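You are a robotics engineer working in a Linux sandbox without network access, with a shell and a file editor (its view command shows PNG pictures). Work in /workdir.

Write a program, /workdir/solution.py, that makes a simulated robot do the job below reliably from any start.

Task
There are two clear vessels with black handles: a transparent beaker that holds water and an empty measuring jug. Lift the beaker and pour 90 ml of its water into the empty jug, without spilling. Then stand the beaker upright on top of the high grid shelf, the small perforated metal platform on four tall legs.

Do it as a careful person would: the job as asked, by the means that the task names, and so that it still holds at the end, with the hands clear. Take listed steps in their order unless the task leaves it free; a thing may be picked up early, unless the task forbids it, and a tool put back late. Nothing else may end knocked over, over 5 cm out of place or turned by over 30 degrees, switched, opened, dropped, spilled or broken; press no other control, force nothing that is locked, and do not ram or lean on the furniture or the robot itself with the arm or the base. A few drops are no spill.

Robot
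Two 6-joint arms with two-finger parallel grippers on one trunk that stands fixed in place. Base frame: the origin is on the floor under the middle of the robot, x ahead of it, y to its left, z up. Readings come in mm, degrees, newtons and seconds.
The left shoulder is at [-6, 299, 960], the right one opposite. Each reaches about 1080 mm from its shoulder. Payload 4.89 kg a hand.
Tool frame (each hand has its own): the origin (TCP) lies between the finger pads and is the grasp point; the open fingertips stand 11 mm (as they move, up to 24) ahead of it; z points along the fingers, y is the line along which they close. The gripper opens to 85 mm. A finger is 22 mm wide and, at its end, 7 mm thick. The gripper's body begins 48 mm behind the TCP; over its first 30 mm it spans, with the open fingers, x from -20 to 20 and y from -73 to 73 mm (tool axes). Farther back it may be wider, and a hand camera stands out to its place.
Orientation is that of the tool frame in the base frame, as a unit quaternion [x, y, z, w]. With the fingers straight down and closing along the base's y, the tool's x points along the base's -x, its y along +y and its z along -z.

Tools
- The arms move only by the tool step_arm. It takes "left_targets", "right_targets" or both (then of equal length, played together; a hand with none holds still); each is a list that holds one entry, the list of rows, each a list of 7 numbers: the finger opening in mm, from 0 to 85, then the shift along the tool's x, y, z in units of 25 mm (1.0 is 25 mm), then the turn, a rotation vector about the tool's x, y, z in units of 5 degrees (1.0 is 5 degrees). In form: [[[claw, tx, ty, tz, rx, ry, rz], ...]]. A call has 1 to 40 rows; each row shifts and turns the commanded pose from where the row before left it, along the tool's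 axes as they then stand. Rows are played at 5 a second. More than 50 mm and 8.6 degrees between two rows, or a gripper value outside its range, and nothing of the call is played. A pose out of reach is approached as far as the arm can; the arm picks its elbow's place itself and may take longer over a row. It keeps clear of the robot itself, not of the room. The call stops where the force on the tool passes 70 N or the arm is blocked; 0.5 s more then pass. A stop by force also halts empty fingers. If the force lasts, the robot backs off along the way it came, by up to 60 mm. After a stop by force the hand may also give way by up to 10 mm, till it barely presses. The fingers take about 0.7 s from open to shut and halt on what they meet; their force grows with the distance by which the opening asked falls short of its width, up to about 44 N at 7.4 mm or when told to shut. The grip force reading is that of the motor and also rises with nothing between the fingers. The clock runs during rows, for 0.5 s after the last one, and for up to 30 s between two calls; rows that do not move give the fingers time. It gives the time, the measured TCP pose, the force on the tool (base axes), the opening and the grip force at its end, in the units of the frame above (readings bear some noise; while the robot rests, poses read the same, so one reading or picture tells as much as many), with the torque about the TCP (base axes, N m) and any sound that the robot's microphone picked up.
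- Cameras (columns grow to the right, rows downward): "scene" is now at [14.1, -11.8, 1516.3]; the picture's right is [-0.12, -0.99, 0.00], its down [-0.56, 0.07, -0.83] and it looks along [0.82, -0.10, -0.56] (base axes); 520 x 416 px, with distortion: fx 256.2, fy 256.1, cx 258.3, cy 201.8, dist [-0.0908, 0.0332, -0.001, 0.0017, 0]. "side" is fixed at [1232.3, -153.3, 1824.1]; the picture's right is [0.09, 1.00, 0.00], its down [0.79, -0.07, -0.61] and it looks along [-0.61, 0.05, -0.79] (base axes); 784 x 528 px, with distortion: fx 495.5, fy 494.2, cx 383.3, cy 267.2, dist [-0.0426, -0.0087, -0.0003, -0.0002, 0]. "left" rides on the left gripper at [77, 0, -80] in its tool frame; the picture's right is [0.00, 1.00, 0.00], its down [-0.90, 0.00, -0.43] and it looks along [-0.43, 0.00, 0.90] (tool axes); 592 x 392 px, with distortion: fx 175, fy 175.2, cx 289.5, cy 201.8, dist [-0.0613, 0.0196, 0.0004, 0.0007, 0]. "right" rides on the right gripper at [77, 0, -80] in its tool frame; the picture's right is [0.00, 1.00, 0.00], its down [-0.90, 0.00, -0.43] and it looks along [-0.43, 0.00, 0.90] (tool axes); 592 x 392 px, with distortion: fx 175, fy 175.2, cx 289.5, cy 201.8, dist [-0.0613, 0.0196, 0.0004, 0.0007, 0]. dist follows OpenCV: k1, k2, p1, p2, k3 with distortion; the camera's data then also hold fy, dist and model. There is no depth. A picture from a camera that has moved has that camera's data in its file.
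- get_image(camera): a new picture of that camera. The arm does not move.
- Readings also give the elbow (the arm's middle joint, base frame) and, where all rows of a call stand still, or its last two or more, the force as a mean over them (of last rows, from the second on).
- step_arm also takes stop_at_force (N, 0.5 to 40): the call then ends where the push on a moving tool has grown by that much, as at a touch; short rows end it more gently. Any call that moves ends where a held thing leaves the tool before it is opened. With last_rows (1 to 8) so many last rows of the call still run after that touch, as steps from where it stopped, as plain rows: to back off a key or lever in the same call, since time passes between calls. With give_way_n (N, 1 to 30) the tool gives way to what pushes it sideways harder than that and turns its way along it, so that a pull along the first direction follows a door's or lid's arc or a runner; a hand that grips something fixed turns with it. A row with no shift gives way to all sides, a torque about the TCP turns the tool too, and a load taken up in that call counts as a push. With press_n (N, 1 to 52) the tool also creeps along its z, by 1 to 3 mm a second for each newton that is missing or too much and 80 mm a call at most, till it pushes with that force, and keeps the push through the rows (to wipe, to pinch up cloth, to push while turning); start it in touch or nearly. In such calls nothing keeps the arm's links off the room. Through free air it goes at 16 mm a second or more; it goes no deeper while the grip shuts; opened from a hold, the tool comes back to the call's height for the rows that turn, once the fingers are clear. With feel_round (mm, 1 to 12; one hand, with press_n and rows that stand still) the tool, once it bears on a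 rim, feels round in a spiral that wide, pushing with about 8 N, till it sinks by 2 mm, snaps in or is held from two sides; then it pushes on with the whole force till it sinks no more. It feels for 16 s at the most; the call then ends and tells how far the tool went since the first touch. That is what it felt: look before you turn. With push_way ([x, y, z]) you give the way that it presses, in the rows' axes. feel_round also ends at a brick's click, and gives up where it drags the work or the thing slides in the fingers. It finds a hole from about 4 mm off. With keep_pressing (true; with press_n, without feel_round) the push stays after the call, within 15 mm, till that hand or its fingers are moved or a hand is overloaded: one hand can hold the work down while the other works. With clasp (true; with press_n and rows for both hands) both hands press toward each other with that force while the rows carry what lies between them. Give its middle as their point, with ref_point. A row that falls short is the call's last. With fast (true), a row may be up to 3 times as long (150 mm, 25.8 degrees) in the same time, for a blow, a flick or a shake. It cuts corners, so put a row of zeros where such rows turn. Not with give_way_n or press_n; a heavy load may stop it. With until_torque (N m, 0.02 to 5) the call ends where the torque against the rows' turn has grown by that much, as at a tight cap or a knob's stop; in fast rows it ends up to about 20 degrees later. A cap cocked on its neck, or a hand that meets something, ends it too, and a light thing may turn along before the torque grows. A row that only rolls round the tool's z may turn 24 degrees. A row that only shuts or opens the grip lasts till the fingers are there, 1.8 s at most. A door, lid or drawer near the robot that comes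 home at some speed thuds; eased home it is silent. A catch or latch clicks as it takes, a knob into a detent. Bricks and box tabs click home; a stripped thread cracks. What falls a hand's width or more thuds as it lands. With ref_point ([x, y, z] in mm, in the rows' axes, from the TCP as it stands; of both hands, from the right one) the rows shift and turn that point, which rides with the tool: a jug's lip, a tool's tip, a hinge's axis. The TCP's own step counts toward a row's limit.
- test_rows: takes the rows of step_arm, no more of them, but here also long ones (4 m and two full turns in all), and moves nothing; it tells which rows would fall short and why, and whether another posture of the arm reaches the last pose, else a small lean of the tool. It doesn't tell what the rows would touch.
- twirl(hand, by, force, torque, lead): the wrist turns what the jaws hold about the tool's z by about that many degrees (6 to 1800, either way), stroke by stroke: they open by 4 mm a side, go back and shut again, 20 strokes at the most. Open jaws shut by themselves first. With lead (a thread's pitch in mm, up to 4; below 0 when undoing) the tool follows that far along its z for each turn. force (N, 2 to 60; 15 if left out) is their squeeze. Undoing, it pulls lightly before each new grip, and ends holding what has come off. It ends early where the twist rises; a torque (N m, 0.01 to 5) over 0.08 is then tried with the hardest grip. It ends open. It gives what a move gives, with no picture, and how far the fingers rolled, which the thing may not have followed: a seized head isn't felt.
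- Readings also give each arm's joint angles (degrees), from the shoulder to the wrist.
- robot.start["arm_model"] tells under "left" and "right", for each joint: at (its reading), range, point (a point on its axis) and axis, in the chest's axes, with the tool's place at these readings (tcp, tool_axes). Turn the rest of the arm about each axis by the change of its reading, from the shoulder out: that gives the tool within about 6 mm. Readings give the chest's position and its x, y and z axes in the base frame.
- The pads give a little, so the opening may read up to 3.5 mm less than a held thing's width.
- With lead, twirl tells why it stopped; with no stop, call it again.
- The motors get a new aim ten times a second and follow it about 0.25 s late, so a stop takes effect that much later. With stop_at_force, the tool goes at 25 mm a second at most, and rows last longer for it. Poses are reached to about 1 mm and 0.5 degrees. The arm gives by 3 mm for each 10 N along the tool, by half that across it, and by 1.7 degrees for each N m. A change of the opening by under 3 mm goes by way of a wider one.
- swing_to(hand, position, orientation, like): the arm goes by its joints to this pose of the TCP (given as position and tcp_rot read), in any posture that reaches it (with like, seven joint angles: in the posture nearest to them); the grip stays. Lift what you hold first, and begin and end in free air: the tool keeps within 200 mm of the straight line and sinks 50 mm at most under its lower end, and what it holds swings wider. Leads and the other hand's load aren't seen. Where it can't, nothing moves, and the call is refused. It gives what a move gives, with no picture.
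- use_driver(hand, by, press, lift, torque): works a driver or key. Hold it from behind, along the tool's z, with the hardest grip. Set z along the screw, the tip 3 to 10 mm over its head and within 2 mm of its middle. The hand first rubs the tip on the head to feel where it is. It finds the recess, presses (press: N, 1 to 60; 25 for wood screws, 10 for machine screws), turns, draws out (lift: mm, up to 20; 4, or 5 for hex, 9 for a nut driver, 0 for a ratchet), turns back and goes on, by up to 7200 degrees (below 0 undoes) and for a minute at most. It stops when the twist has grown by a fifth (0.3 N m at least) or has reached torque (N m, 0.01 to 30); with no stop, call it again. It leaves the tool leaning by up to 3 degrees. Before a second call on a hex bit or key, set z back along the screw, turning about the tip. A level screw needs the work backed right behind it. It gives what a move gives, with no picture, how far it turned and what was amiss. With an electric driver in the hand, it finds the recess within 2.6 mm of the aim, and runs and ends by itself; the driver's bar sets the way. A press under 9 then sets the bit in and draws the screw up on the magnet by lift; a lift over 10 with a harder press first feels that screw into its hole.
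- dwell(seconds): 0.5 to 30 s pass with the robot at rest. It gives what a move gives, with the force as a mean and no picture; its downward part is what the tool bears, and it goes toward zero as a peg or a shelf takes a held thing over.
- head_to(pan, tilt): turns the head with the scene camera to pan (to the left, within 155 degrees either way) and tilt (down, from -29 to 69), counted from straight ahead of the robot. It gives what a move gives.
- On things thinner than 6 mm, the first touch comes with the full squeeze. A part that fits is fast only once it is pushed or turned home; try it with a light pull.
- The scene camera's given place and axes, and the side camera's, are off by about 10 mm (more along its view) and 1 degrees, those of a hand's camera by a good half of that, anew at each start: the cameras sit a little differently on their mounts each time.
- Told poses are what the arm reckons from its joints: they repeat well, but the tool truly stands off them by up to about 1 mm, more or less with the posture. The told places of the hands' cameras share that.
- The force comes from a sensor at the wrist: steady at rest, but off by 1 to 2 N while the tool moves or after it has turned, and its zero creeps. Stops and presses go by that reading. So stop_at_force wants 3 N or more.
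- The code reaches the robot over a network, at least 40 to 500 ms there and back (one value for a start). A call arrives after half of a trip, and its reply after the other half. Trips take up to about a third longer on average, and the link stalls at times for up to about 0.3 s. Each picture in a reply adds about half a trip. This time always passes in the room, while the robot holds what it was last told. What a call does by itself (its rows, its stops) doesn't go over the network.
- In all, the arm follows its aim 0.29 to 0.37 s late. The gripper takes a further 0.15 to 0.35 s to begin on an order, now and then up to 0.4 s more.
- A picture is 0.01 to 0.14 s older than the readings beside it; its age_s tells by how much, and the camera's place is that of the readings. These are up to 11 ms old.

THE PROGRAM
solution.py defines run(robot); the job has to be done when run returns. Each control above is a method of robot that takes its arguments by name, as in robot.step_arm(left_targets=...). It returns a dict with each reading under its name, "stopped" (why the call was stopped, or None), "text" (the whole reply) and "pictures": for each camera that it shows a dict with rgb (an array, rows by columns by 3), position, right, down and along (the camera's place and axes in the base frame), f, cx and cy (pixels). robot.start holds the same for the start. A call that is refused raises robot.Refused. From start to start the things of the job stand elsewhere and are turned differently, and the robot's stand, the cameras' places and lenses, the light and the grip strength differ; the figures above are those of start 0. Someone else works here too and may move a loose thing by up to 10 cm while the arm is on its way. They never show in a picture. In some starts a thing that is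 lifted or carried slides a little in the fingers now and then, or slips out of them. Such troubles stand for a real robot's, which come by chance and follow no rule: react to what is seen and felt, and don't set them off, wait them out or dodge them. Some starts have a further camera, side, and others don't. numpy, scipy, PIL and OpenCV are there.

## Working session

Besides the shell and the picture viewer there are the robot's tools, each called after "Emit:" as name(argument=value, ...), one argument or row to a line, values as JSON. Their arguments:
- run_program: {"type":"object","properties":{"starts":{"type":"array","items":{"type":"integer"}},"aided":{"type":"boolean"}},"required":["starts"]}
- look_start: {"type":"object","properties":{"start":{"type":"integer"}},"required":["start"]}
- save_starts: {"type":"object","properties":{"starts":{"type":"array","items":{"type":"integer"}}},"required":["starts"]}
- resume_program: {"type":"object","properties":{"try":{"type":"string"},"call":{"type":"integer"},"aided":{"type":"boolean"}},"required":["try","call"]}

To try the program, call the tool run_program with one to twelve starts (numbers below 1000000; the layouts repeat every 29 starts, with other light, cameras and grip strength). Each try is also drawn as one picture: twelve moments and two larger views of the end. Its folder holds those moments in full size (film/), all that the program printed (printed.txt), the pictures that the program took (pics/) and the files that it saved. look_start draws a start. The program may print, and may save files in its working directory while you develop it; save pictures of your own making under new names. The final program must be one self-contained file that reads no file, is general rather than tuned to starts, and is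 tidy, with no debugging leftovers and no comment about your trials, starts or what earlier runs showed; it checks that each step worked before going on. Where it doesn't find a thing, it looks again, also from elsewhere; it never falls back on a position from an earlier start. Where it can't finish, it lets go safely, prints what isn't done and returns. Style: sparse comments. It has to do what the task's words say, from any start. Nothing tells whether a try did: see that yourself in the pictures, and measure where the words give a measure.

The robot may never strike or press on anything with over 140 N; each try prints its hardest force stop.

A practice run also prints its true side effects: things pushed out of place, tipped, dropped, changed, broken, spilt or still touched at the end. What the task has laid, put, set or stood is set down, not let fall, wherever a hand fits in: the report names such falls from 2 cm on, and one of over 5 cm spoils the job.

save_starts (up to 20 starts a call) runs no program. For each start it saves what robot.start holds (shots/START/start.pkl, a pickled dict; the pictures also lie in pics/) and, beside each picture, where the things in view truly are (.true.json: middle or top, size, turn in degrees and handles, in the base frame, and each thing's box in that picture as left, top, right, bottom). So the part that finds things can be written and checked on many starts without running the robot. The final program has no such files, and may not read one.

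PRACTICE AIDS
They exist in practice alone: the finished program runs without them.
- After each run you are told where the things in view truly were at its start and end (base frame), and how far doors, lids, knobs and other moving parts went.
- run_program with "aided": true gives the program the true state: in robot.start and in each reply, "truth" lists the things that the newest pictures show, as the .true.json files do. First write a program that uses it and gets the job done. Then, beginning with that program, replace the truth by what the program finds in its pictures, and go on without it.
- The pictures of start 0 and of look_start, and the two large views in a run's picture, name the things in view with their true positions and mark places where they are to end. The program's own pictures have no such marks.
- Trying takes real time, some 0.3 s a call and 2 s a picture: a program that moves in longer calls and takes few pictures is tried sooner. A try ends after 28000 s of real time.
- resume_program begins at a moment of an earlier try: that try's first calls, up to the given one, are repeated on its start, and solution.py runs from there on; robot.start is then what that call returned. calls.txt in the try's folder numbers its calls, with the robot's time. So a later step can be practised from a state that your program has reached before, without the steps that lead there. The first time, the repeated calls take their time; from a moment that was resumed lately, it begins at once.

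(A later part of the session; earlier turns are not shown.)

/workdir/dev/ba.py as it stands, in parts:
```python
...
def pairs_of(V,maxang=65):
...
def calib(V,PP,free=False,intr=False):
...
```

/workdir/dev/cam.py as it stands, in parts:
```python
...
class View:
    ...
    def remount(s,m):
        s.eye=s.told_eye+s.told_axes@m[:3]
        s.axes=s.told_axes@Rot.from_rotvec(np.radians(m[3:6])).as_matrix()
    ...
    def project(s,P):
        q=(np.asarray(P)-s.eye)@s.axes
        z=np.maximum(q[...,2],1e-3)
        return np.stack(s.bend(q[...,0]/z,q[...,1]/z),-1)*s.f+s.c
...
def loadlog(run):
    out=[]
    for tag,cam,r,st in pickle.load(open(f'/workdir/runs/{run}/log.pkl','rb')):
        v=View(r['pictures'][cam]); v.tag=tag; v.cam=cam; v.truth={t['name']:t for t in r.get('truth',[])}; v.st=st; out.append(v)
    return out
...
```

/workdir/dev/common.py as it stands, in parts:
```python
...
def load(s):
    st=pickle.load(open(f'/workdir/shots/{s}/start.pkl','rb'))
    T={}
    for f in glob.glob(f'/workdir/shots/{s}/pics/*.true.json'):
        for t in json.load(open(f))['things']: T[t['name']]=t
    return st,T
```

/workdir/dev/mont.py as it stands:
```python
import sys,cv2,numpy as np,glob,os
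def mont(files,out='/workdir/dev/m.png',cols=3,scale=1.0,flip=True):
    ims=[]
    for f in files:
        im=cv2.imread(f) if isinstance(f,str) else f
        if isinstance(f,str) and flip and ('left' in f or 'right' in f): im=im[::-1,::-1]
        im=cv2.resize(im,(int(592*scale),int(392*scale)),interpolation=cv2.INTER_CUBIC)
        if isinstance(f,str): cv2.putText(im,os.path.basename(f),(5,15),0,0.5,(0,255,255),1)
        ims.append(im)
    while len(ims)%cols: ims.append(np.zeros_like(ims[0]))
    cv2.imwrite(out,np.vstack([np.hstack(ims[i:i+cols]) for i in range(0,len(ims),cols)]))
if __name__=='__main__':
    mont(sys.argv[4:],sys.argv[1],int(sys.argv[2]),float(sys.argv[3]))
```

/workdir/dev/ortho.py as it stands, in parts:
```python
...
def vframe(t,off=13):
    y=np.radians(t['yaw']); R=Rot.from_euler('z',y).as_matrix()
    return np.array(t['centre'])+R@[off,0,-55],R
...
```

Emit:
run_program(
  starts=[10],
  aided=true,
)

```text
start 10: the program ran to its end; ended at 269 s after 155 calls; force stops 0; side effects: beaker is still touched; picture: runs/005_start10/film.png
truly, at the start (base frame, mm): transparent beaker middle [943.0, -131.0, 946.0], turned -113.0 degrees; cloudy measuring jug middle [612.0, 241.0, 915.0], turned 0.0 degrees; high grid shelf top [631.0, -352.0, 1041.0], turned 0.0 degrees
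truly, at the end (base frame, mm): transparent beaker middle [654.0, 325.0, 1040.0], turned -110.0 degrees; cloudy measuring jug middle [612.0, 241.0, 915.0], turned 0.0 degrees; high grid shelf top [631.0, -352.0, 1041.0], turned 0.0 degrees; wax paper box lid middle [772.0, 420.0, 919.0], turned to 18.6 degrees (shut 0.0, open 130.0); wax paper roll middle [768.0, 434.0, 883.0], turned 18.0 degrees; wax paper box middle [769.0, 432.0, 886.0], turned 18.0 degrees; measuring cup middle [691.0, 33.0, 877.0], turned 103.0 degrees; measuring cup middle [828.0, 13.0, 882.0], turned 63.0 degrees; measuring cup middle [821.0, 8.0, 875.0], turned 63.0 degrees; masking tape roll middle [978.0, 373.0, 869.0], turned 40.0 degrees; screwdriver middle [958.0, 75.0, 928.0], turned 0.0 degrees
truly, parts that move: wax paper box lid turns from 0 (shut) to 130 (open) degrees: 18.6 at the start, 18.6 to 18.6 on the way, 18.6 at the end; upright clamp handle slides from 0 (shut) to -43 (open) mm: 0 at the start, 0 to 0 on the way, 0 at the end; upright clamp screw turns from 0 (shut) to 3700 (open) degrees: 7.3 at the start, 7.3 to 7.3 on the way, 7.3 at the end; upright clamp pad slides from -58 (shut) to 42 (open) mm: 0.1 at the start, 0.1 to 0.1 on the way, 0.1 at the end
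, -0.03] 17.6
{'name': 'transparent beaker', 'centre': [650.0, 316.0, 1061.0], 'size': [169.0, 113.0, 110.0], 'yaw': -111.0, 'tilt': 76, 'foot_top_z': [965.0, 1156.0], 'handles': [[652.0, 320.0, 1135.0]]} [624. 241. 860.]
play left t 224.8 err [ 0.2 -0.5 -0.4] 0.33 [0.4, -0.1, -1.1] [0.13, 0.02, -0.02] [-27.4, 6.8, 0.0, 112.7, 136.2, 45.2, -67.3] []
dwell 0 229.4 [0.3, -0.3, -0.7] [0.18, 0.05, -0.01] 17.6
{'name': 'transparent beaker', 'centre': [654.0, 325.0, 1039.0], 'size': [169.0, 113.0, 110.0], 'yaw': -110.0, 'tilt': 0, 'foot_top_z': [984.0, 1095.0], 'handles': [[679.0, 394.0, 1053.0]]} [624. 241. 860.]
play left t 236.7 err [-0.4  1.1  0.4] 0.24 [-1.2, 0.0, -0.2] [-0.01, -0.02, -0.06] [4.7, 3.0, 0.0, 119.5, 179.4, 111.7, -83.0] []
dwell 74 241.7 [-1.1, 0.2, -0.2] [-0.02, -0.01, -0.09] 17.6
{'name': 'transparent beaker', 'centre': [650.0, 319.0, 1059.0], 'size': [169.0, 113.0, 110.0], 'yaw': -111.0, 'tilt': 74, 'foot_top_z': [962.0, 1156.0], 'handles': [[653.0, 326.0, 1133.0]]} [624. 241. 860.]
play left t 243.7 err [-0.5 -0.1  0.3] 0.34 [-0.8, 0.3, 0.1] [-0.06, 0.08, -0.08] [7.2, 4.1, 0.0, 119.4, 182.1, 115.8, -84.7] []
dwell 78 248.6 [-1.2, -0.1, 0.2] [-0.03, 0.05, -0.06] 17.6
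{'name': 'transparent beaker', 'centre': [649.0, 313.0, 1064.0], 'size': [169.0, 113.0, 110.0], 'yaw': -111.0, 'tilt': 78, 'foot_top_z': [969.0, 1159.0], 'handles': [[650.0, 316.0, 1138.0]]} [624. 241. 860.]
play left t 250.6 err [ 0.6 -0.6 -0.8] 0.38 [-1.1, -0.2, 0.2] [-0.05, 0.07, -0.04] [8.8, 5.2, 0.0, 119.2, 184.0, 118.7, -86.1] []
dwell 80 255.5 [-1.3, -0.2, 0.4] [-0.05, 0.09, -0.05] 17.6
{'name': 'transparent beaker', 'centre': [649.0, 311.0, 1065.0], 'size': [169.0, 113.0, 110.0], 'yaw': -112.0, 'tilt': 80, 'foot_top_z': [972.0, 1158.0], 'handles': [[649.0, 310.0, 1140.0]]} [624. 241. 860.]
play left t 263.3 err [ 0.2 -0.3  0.4] 0.17 [0.4, 0.1, -0.1] [0.17, 0.07, -0.03] [-27.4, 6.8, 0.0, 112.5, 135.6, 45.2, -67.5] []
dwell 0 268.0 [0.1, -0.1, -0.1] [0.18, 0.05, 0.0] 17.6
{'name': 'transparent beaker', 'centre': [654.0, 325.0, 1040.0], 'size': [169.0, 113.0, 110.0], 'yaw': -110.0, 'tilt': 0, 'foot_top_z': [985.0, 1096.0], 'handles': [[679.0, 394.0, 1053.0]]} [624. 241. 860.]
```

```bash
cd /workdir; sed -n 13,50p runs/005_start10/printed.txt | sed "s/'name': 'transparent beaker', //; s/'size': .169.0, 113.0, 110.0., //" | cut -c1-170; cd dev; python3 -c "
from cam import *
from mont import mont
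V=loadlog('005_start10')
def f(v,box):
    im=v.rgb[::-1,::-1,::-1][box[1]:box[3],box[0]:box[2]].copy(); cv2.putText(im,v.tag,(3,12),0,.4,(0,255,255)); return im
L=[v for v in V if v.cam=='left']; print([(i,v.tag) for i,v in enumerate(L)])
mont([f(L[i],(140,20,592,320)) for i in (7,9,13,14,17,21,24,25,28,29,33,37)],'m.png',3,1)
L=[v for v in V if v.cam=='right']; print([(i,v.tag) for i,v in enumerate(L)])
mont([f(L[i],(120,30,470,262)) for i in (6,12,16,19,21,23,24,25,30,32,39,46)],'m2.png',3,1)
"
```

```text
play right t 22.0 err [0.7 0.1 0.7] 0.17 [-0.6, -0.7, 0.5] [0.16, -0.04, -0.01] [-32.0, -24.8, 0.0, 87.7, 71.3, 84.9, -31.6] []
play left t 26.3 err [-12.8  14.2  -1.6] 0.74 [-1.0, 0.1, -0.2] [-0.06, -0.17, 0.06] [22.8, 64.9, 0.0, 4.7, 94.4, 89.2, -2.7] []
play left t 28.4 err [0.3 0.2 0.1] 0.38 [-1.9, -0.4, 0.2] [-0.03, -0.3, 0.17] [17.3, 61.2, 0.0, 15.2, 101.8, 74.5, -28.8] []
play left t 30.3 err [-0.6 -0.1  0.7] 0.31 [-1.9, -0.2, 0.2] [-0.03, -0.26, 0.24] [11.6, 51.6, 0.0, 52.4, 144.1, 63.3, -28.4] []
play left t 32.6 err [-0.4  0.2 -0.4] 0.38 [-2.0, 0.1, 0.1] [-0.1, -0.27, 0.2] [13.0, 59.1, 0.0, 43.4, 143.0, 63.5, -27.4] []
{'centre': [943.0, -131.0, 946.0], 'yaw': -113.0, 'tilt': 0, 'foot_top_z': [891.0, 1001.0], 'handles': [[971.0, -63.0, 959.0]]}
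go left t 36.9 err [ 0.4  0.4 -0.5] 0.36 [0.0, 0.0, 0.3] [0.04, 0.03, 0.01] []
{'centre': [943.0, -131.0, 946.0], 'yaw': -113.0, 'tilt': 0, 'foot_top_z': [891.0, 1001.0], 'handles': [[971.0, -63.0, 959.0]]}
dwell  41.1 [0.1, 0.0, 0.3] [0.03, 0.04, 0.03] 34.0
grip 17.6 33.9 [0.2, 0.0, 0.6] [0.08, 0.05, -0.03]
{'centre': [943.0, -131.0, 946.0], 'yaw': -113.0, 'tilt': 0, 'foot_top_z': [891.0, 1001.0], 'handles': [[971.0, -63.0, 959.0]]}
play left t 45.5 err [ 0.2  0.2 -0.6] 0.6 [0.1, -0.3, -2.9] [0.21, -0.09, 0.01] [14.6, 67.1, 0.0, 30.6, 139.1, 65.5, -26.0] []
{'centre': [943.0, -130.0, 960.0], 'yaw': -113.0, 'tilt': 1, 'foot_top_z': [904.0, 1016.0], 'handles': [[971.0, -62.0, 974.0]]}
dwell  49.4 [0.0, -0.1, -2.5] [0.22, -0.08, -0.01] 17.6
play left t 53.2 err [0.3 1.5 0. ] 0.18 [0.2, -0.4, -2.7] [0.23, -0.07, 0.01] [14.5, 63.8, 0.0, 20.1, 125.0, 64.7, -26.0] []
{'centre': [932.0, -128.0, 1076.0], 'yaw': -113.0, 'tilt': 0, 'foot_top_z': [1021.0, 1131.0], 'handles': [[962.0, -61.0, 1089.0]]}
play left t 63.6 err [ 2.1  0.9 -0.6] 0.42 [0.5, -0.4, -2.1] [0.3, 0.02, 0.01] [-27.5, 7.3, 0.0, 111.8, 134.6, 45.0, -68.1] []
play right t 69.3 err [ 1.  -0.3  1.3] 0.16 [-7.2, -0.7, 2.7] [-0.09, -0.71, -0.47] [33.1, 13.9, 0.0, 95.0, 141.4, 77.8, -18.2] []
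play right t 71.4 err [-0.6  0.3  0.2] 0.39 [-7.8, -2.1, 3.5] [-0.1, -0.45, -0.54] [33.0, 26.6, 0.0, 105.0, 179.0, 73.3, -15.0] []
play left t 72.8 err [ 0.2 -0.   0.1] 0.31 [0.6, 0.1, -2.2] [0.23, 0.02, -0.05] [-27.3, 6.9, 0.0, 112.3, 135.4, 45.4, -67.4] []
play right t 72.8 err [ 0.6 -0.2 -0.1] 0.38 [-7.6, -1.9, 3.3] [-0.09, -0.46, -0.55] [32.9, 26.7, 0.0, 104.7, 178.6, 73.4, -14.4] []
play left t 75.7 err [-0.4 -0.1  0.2] 0.45 [-0.4, -0.2, -2.3] [0.2, -0.07, 0.03] [-21.1, 0.9, 0.0, 112.3, 145.7, 63.6, -69.9] []
dwell 25 80.3 [-0.2, -0.1, -2.3] [0.19, -0.05, 0.03] 17.6
{'centre': [658.0, 340.0, 1058.0], 'yaw': -110.0, 'tilt': 25, 'foot_top_z': [973.0, 1144.0], 'handles': [[679.0, 397.0, 1101.0]]} [624. 241. 860.]
play left t 83.3 err [-0.3 -0.2  0.1] 0.44 [-0.5, 0.2, -2.2] [0.09, -0.06, -0.02] [-12.1, -1.2, 0.0, 114.9, 157.6, 82.3, -72.9] []
dwell 45 88.0 [-0.6, 0.1, -1.9] [0.1, -0.07, -0.01] 17.6
{'centre': [659.0, 339.0, 1062.0], 'yaw': -110.0, 'tilt': 45, 'foot_top_z': [963.0, 1161.0], 'handles': [[673.0, 379.0, 1124.0]]} [624. 241. 860.]
play left t 90.0 err [0.5 0.1 0.4] 0.14 [-0.2, 0.1, -2.0] [0.08, 0.0, -0.02] [-8.4, -1.1, 0.0, 115.6, 161.5, 89.1, -74.6] []
dwell 52 94.7 [-1.0, -0.2, -2.0] [0.11, -0.09, 0.01] 17.6
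{'centre': [658.0, 336.0, 1062.0], 'yaw': -111.0, 'tilt': 52, 'foot_top_z': [961.0, 1163.0], 'handles': [[670.0, 369.0, 1128.0]]} [624. 241. 860.]
play left t 96.6 err [-0.  -0.1 -0.6] 0.12 [-0.3, 0.0, -2.0] [0.08, -0.01, -0.02] [-6.1, -0.7, 0.0, 116.7, 164.9, 93.2, -75.6] []
dwell 56 101.6 [-0.1, -0.1, -1.6] [0.09, 0.04, 0.0] 17.6
{'centre': [657.0, 333.0, 1061.0], 'yaw': -110.0, 'tilt': 56, 'foot_top_z': [960.0, 1162.0], 'handles': [[667.0, 361.0, 1129.0]]} [624. 241. 860.]
play left t 103.6 err [ 0.  -0.5  0.3] 0.41 [-0.3, 0.1, -1.3] [0.06, 0.05, -0.03] [-5.0, -0.6, 0.0, 116.8, 165.6, 95.1, -76.1] []
dwell 58 108.5 [-1.0, 0.2, -1.1] [0.04, -0.01, -0.05] 17.6
{'centre': [656.0, 332.0, 1061.0], 'yaw': -111.0, 'tilt': 58, 'foot_top_z': [960.0, 1163.0], 'handles': [[666.0, 358.0, 1130.0]]} [624. 241. 860.]
play left t 110.5 err [-0.4  0.4 -0.7] 0.25 [-0.6, 0.0, -1.4] [0.06, -0.01, -0.02] [-3.7, -0.2, 0.0, 117.6, 168.5, 97.4, -76.9] []
dwell 60 115.4 [-1.2, -0.2, -1.0] [0.08, -0.04, -0.01] 17.6
[(0, 's0'), (1, 's1'), (2, 's2'), (3, 's3'), (4, 's4'), (5, 's5'), (6, 'b0'), (7, 'b1'), (8, 'pre100'), (9, 'pre50'), (10, 'at'), (11, 'held'), (12, 'lift'), (13, 'lift2'), (14, 'over'), (15, 't25'), (16, 't45'), (17, 't52'), (18, 't56'), (19, 't58'), (20, 't60'), (21, 't62'), (22, 't64'), (23, 't66'), (24, 't68'), (25, 't0'), (26, 't66'), (27, 't70'), (28, 't72'), (29, 't0'), (30, 't70'), (31, 't74'), (32, 't76'), (33, 't0'), (34, 't74'), (35, 't78'), (36, 't80'), (37, 't0')]
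[(0, 's0'), (1, 's1'), (2, 's2'), (3, 's3'), (4, 's4'), (5, 's5'), (6, 'w0'), (7, 'w1'), (8, 't25'), (9, 't45'), (10, 't52'), (11, 'q56'), (12, 't56'), (13, 'q58'), (14, 't58'), (15, 'q60'), (16, 't60'), (17, 'q62'), (18, 't62'), (19, 'q64'), (20, 't64'), (21, 'q66'), (22, 't66'), (23, 'q68'), (24, 't68'), (25, 't0'), (26, 'q66'), (27, 't66'), (28, 'q70'), (29, 't70'), (30, 'q72'), (31, 't72'), (32, 't0'), (33, 'q70'), (34, 't70'), (35, 'q74'), (36, 't74'), (37, 'q76'), (38, 't76'), (39, 't0'), (40, 'q74'), (41, 't74'), (42, 'q78'), (43, 't78'), (44, 'q80'), (45, 't80'), (46, 't0')]
```

View /workdir/dev/m.png

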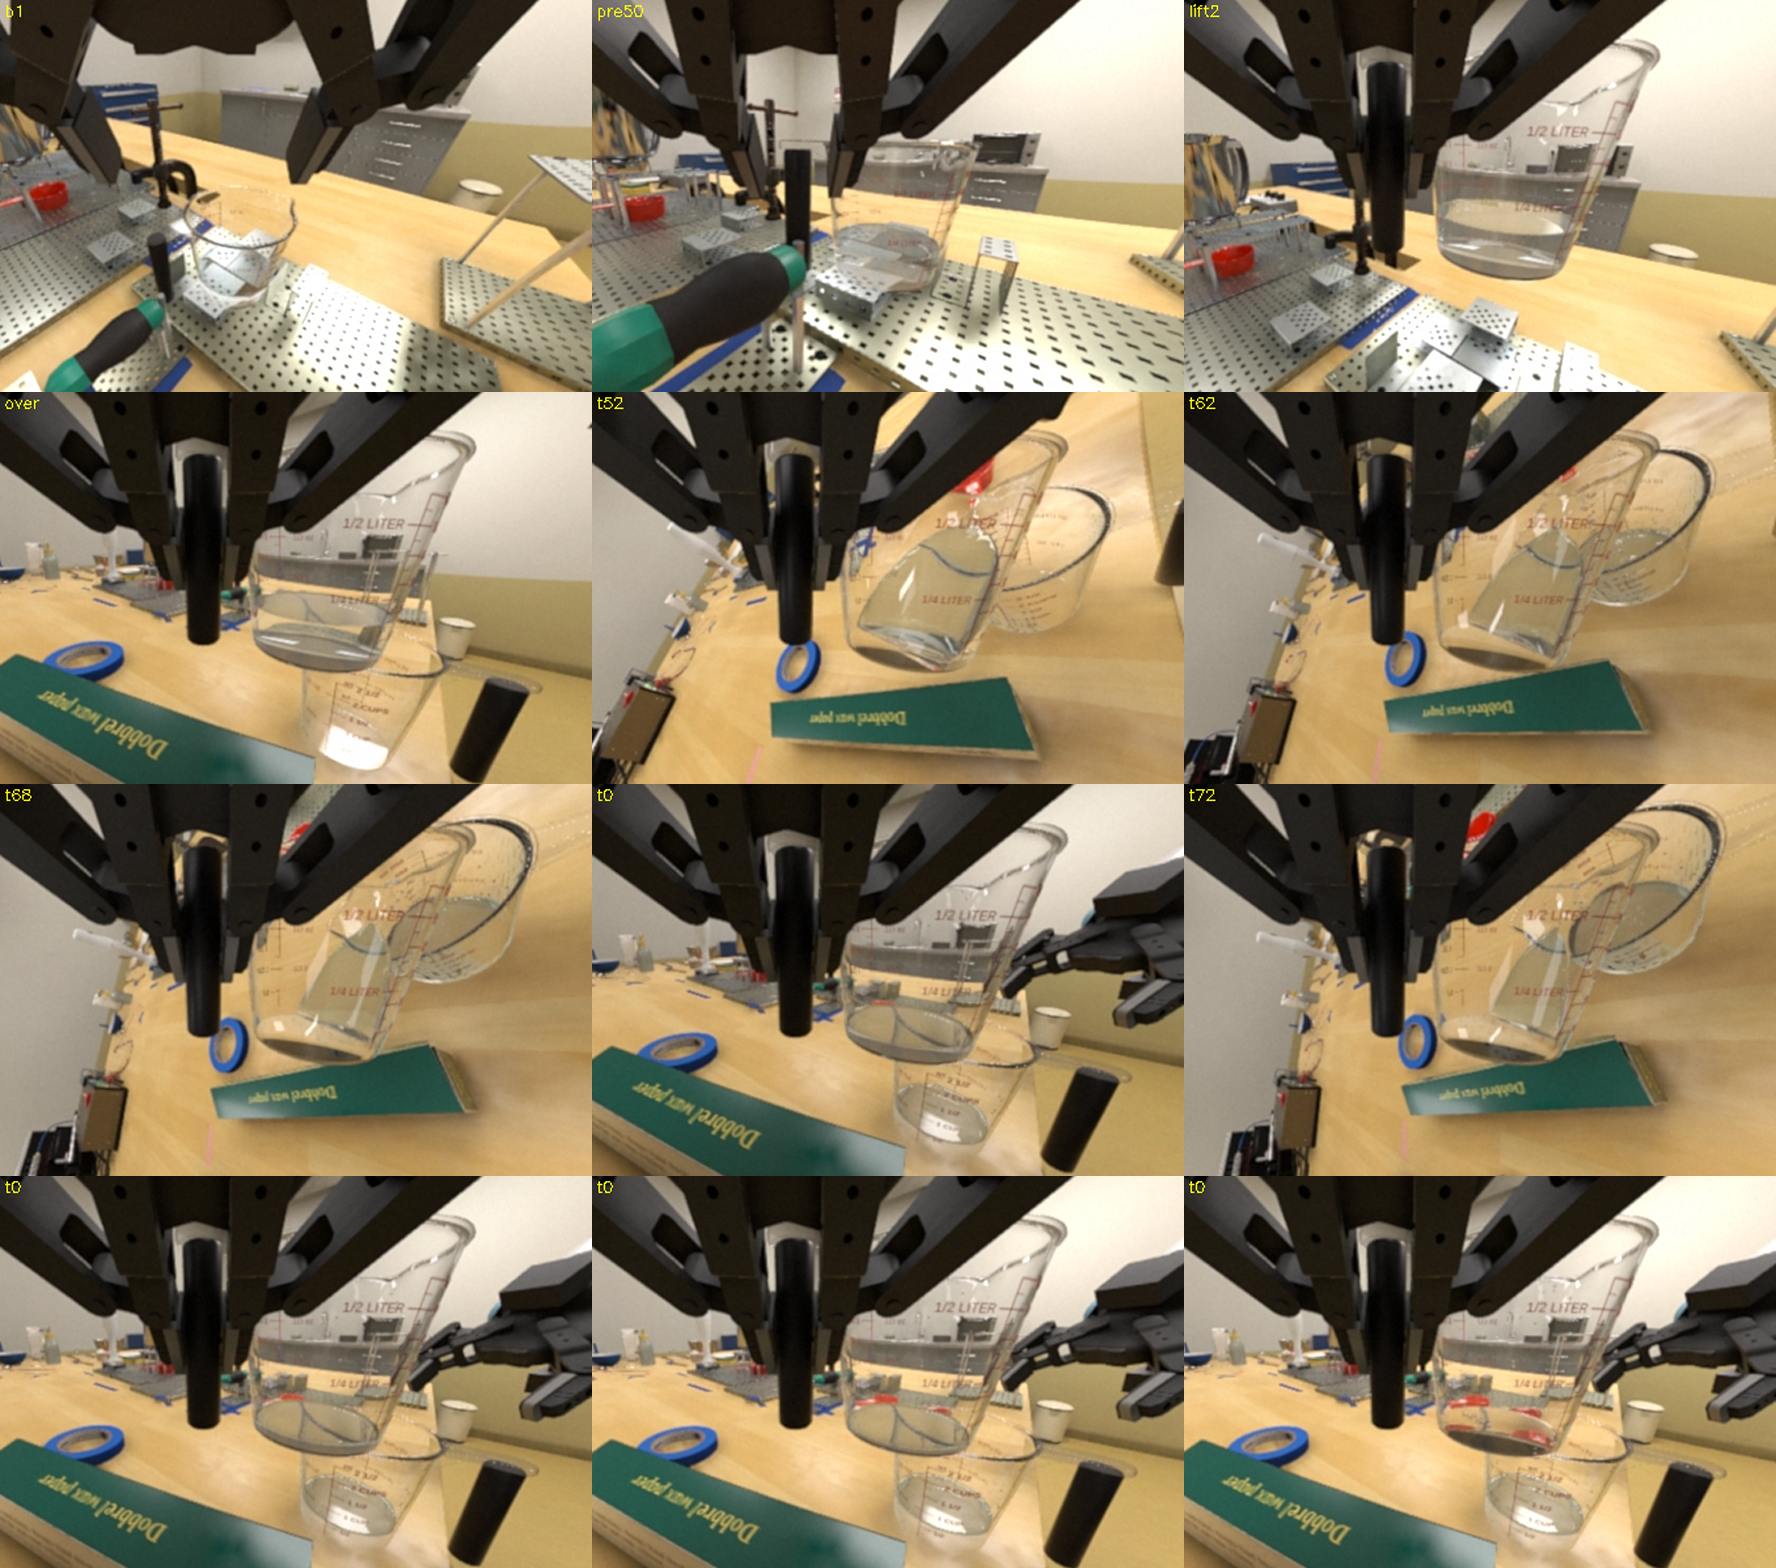

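View /workdir/dev/m2.png

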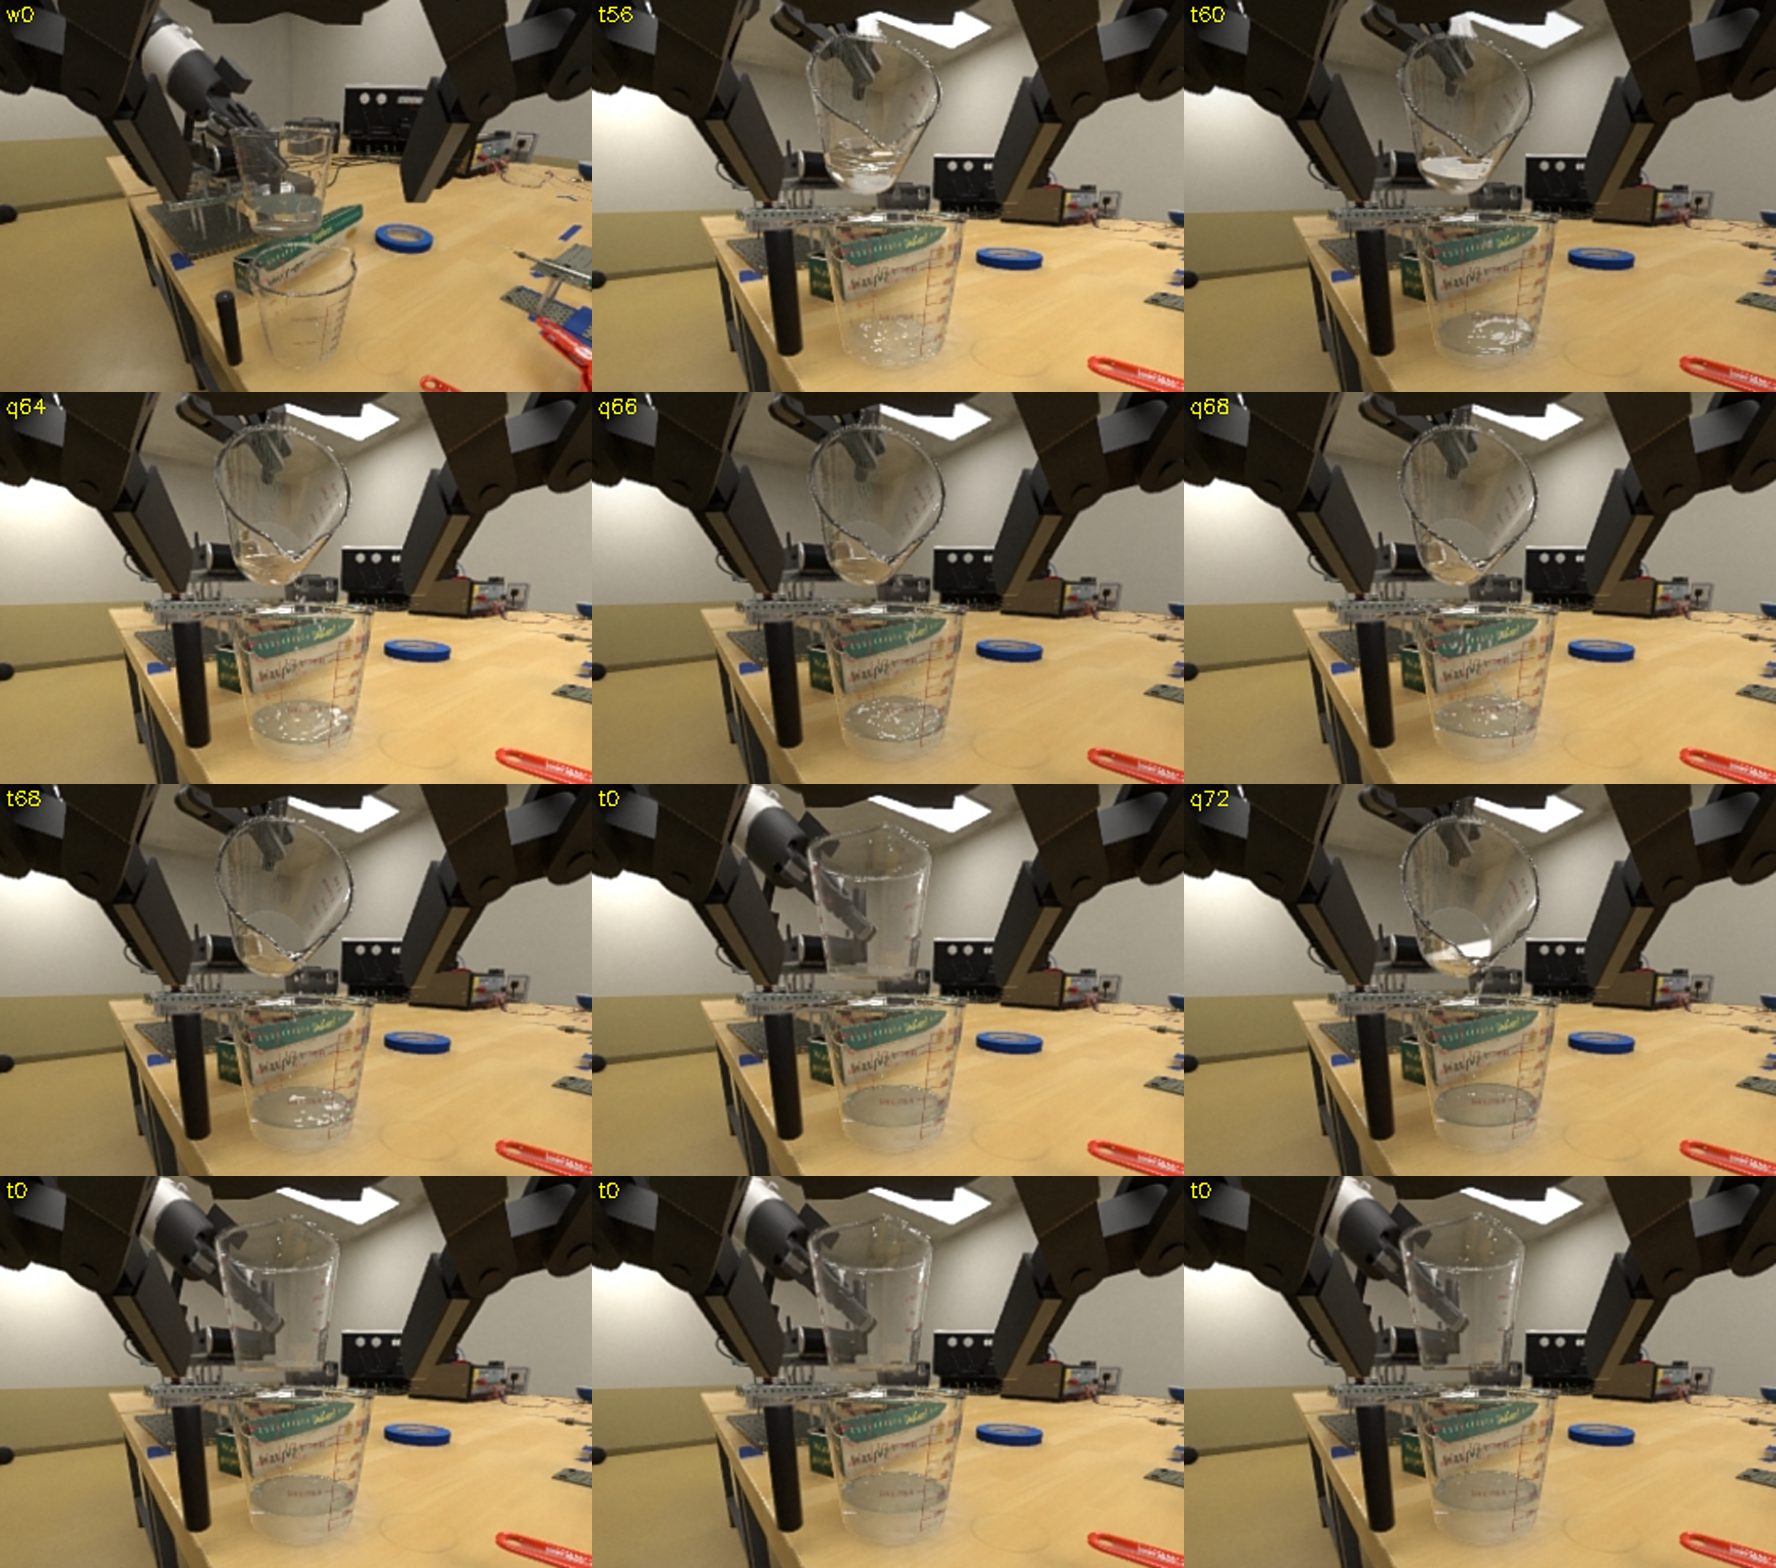

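```bash
cd /workdir/dev; cat > lv1.py <<'E'
from ba import *
from ortho import *
import os
if not os.path.exists('r5.pkl'):
    V=loadlog('005_start10')
    for cam,n in (('left',10),('right',8)):
        W=[v for v in V if v.cam==cam]; calib(W[:6],pairs_of(W[:6])); x=calib(W[:n],pairs_of(W[:n]))
        for v in W: v.remount(x[:6])
    pickle.dump(V,open('r5.pkl','wb'))
V=pickle.load(open('r5.pkl','rb'))
Rr=[v for v in V if v.cam=='right']; L=[v for v in V if v.cam=='left']
o,R=vframe(Rr[8].truth['cloudy measuring jug'],12)
rin=lambda h:40.3+.129*h
vol=lambda h:np.pi/3/.129*(rin(h)**3-rin(2.15)**3)/1000
def chroma(v):
    f=np.log(v.rgb.astype(np.float32)+8); return f[...,2]-f[...,0]
ref=np.mean([chroma(Rr[i]) for i in (8,9,10)],0)
hs=np.arange(0,35,.1)
for v in Rr[10:]:
    if v.tag[0]=='q': continue
    D=cv2.GaussianBlur(chroma(v)-ref,(0,0),.5)
    a0=np.arctan2(*(v.eye-o)[1::-1]); out=[]
    for side,sg in ((0,1),(np.pi,-1)):
        A,H=np.meshgrid(a0+side+np.linspace(-.9,.9,60),hs)
        P=o+np.stack([rin(H)*np.cos(A),rin(H)*np.sin(A),H],-1); uv=v.project(P).astype(np.float32)
        p=cv2.remap(D,uv[...,0],uv[...,1],cv2.INTER_CUBIC).mean(1)
        from scipy.ndimage import gaussian_filter1d as g1
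        d=sg*g1(p,6,order=1); out+=[hs[d.argmax()],vol(hs[d.argmax()]),d.max()*100]
    print(v.tag,np.round(out,1))
def crop(v,box,s): return cv2.resize(v[::-1,::-1][box[1]:box[3],box[0]:box[2]],None,fx=s,fy=s,interpolation=cv2.INTER_CUBIC)
b=(210,140,360,260)
top=np.hstack([crop(Rr[i].rgb,b,4) for i in (9,22,25)])
mid=np.hstack([crop(np.repeat(np.clip(128+300*(chroma(Rr[i])-ref),0,255).astype(np.uint8)[...,None],3,2),b,4) for i in (12,22,25)])
b=(310,140,460,260)
bot=np.hstack([crop(L[i].rgb,b,4) for i in (11,14,25)])
cv2.imwrite('m.png',np.vstack([top,mid,bot])[...,::-1])
for th in range(52,82,2):
    X,Y,Z=np.meshgrid(np.arange(-55,55,.5)+.25,np.arange(-55,55,1)+.5,np.arange(2.4,110,.5))
    m=np.hypot(X,Y)<rin(Z); t=np.radians(th); h=(Z*np.cos(t)-X*np.sin(t))[m]
    print(th,[round((h<lz*np.cos(t)-lx*np.sin(t)).sum()*.25/1000,1).item() for lx,lz in ((54.5,110),(52,90),(70,110),(62,110))])
E
python3 lv1.py
```

```text
n 506 inl 245 med 0.225 x [-3.35  4.39 -1.45 -0.39 -0.15 -0.06  0.    0.    0.  ] sd [0.762 0.868 1.071 0.073 0.059 0.091]
n 1446 inl 483 med 0.188 x [-4.69  4.06 -0.13 -0.33 -0.04 -0.06  0.    0.    0.  ] sd [0.43  0.635 0.625 0.046 0.036 0.051]
n 617 inl 286 med 0.139 x [-3.16 -4.25 -0.23 -0.71 -0.43 -0.42  0.    0.    0.  ] sd [0.543 0.795 1.097 0.05  0.045 0.068]
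n 910 inl 380 med 0.137 x [-3.3  -4.37 -0.59 -0.72 -0.44 -0.38  0.    0.    0.  ] sd [0.431 0.742 0.746 0.045 0.036 0.037]
t52 [ 27.4 141.4   0.    3.3   6.    0. ]
t56 [ 25.7 131.2   0.2   7.6  28.7   0.2]
t58 [13.8 62.5  0.3  9.1 36.8  0.3]
t60 [ 26.6 136.6   0.3  12.   52.6   0.3]
t62 [19.  91.9  0.3 17.4 82.8  0.3]
t64 [ 20.9 102.9   0.3  16.9  79.9   0.3]
t66 [ 22.8 114.    0.3  18.4  88.5   0.3]
t68 [ 24.7 125.2   0.4  20.8 102.3   0.3]
t0 [ 22.  109.3   0.3  25.8 131.8   0.3]
t66 [ 22.  109.3   0.3  25.6 130.6   0.3]
t70 [ 26.  133.    0.3  27.3 140.8   0.3]
t72 [ 25.  127.    0.2  25.8 131.8   0.4]
t0 [ 24.9 126.4   0.2  27.7 143.2   0.3]
t70 [ 24.9 126.4   0.2  27.4 141.4   0.4]
t74 [ 27.9 144.4   0.3  25.9 132.4   0.3]
t76 [ 28.7 149.3   0.3  26.8 137.8   0.3]
t0 [ 27.4 141.4   0.3  30.4 159.6   0.3]
t74 [ 27.5 142.    0.3  30.1 157.8   0.4]
t78 [ 27.7 143.2   0.3  30.2 158.4   0.4]
t80 [ 26.9 138.4   0.3  28.  145.    0.3]
t0 [ 28.4 147.4   0.3  31.5 166.4   0.3]
52 [256.2, 159.4, 144.3, 198.1]
54 [230.2, 142.2, 120.9, 172.7]
56 [205.2, 126.0, 99.4, 148.9]
58 [181.3, 110.6, 79.8, 126.5]
60 [158.8, 96.5, 62.5, 105.9]
62 [137.4, 83.1, 46.9, 86.8]
64 [117.3, 70.7, 33.5, 69.3]
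66 [98.5, 59.1, 22.1, 53.5]
68 [80.9, 48.4, 13.0, 39.4]
70 [64.7, 38.5, 6.1, 27.0]
72 [49.9, 29.6, 1.8, 16.7]
74 [36.4, 21.5, 0.1, 8.5]
76 [24.4, 14.3, 0.0, 2.8]
78 [14.3, 8.3, 0.0, 0.2]
80 [6.1, 3.5, 0.0, 0.0]
```

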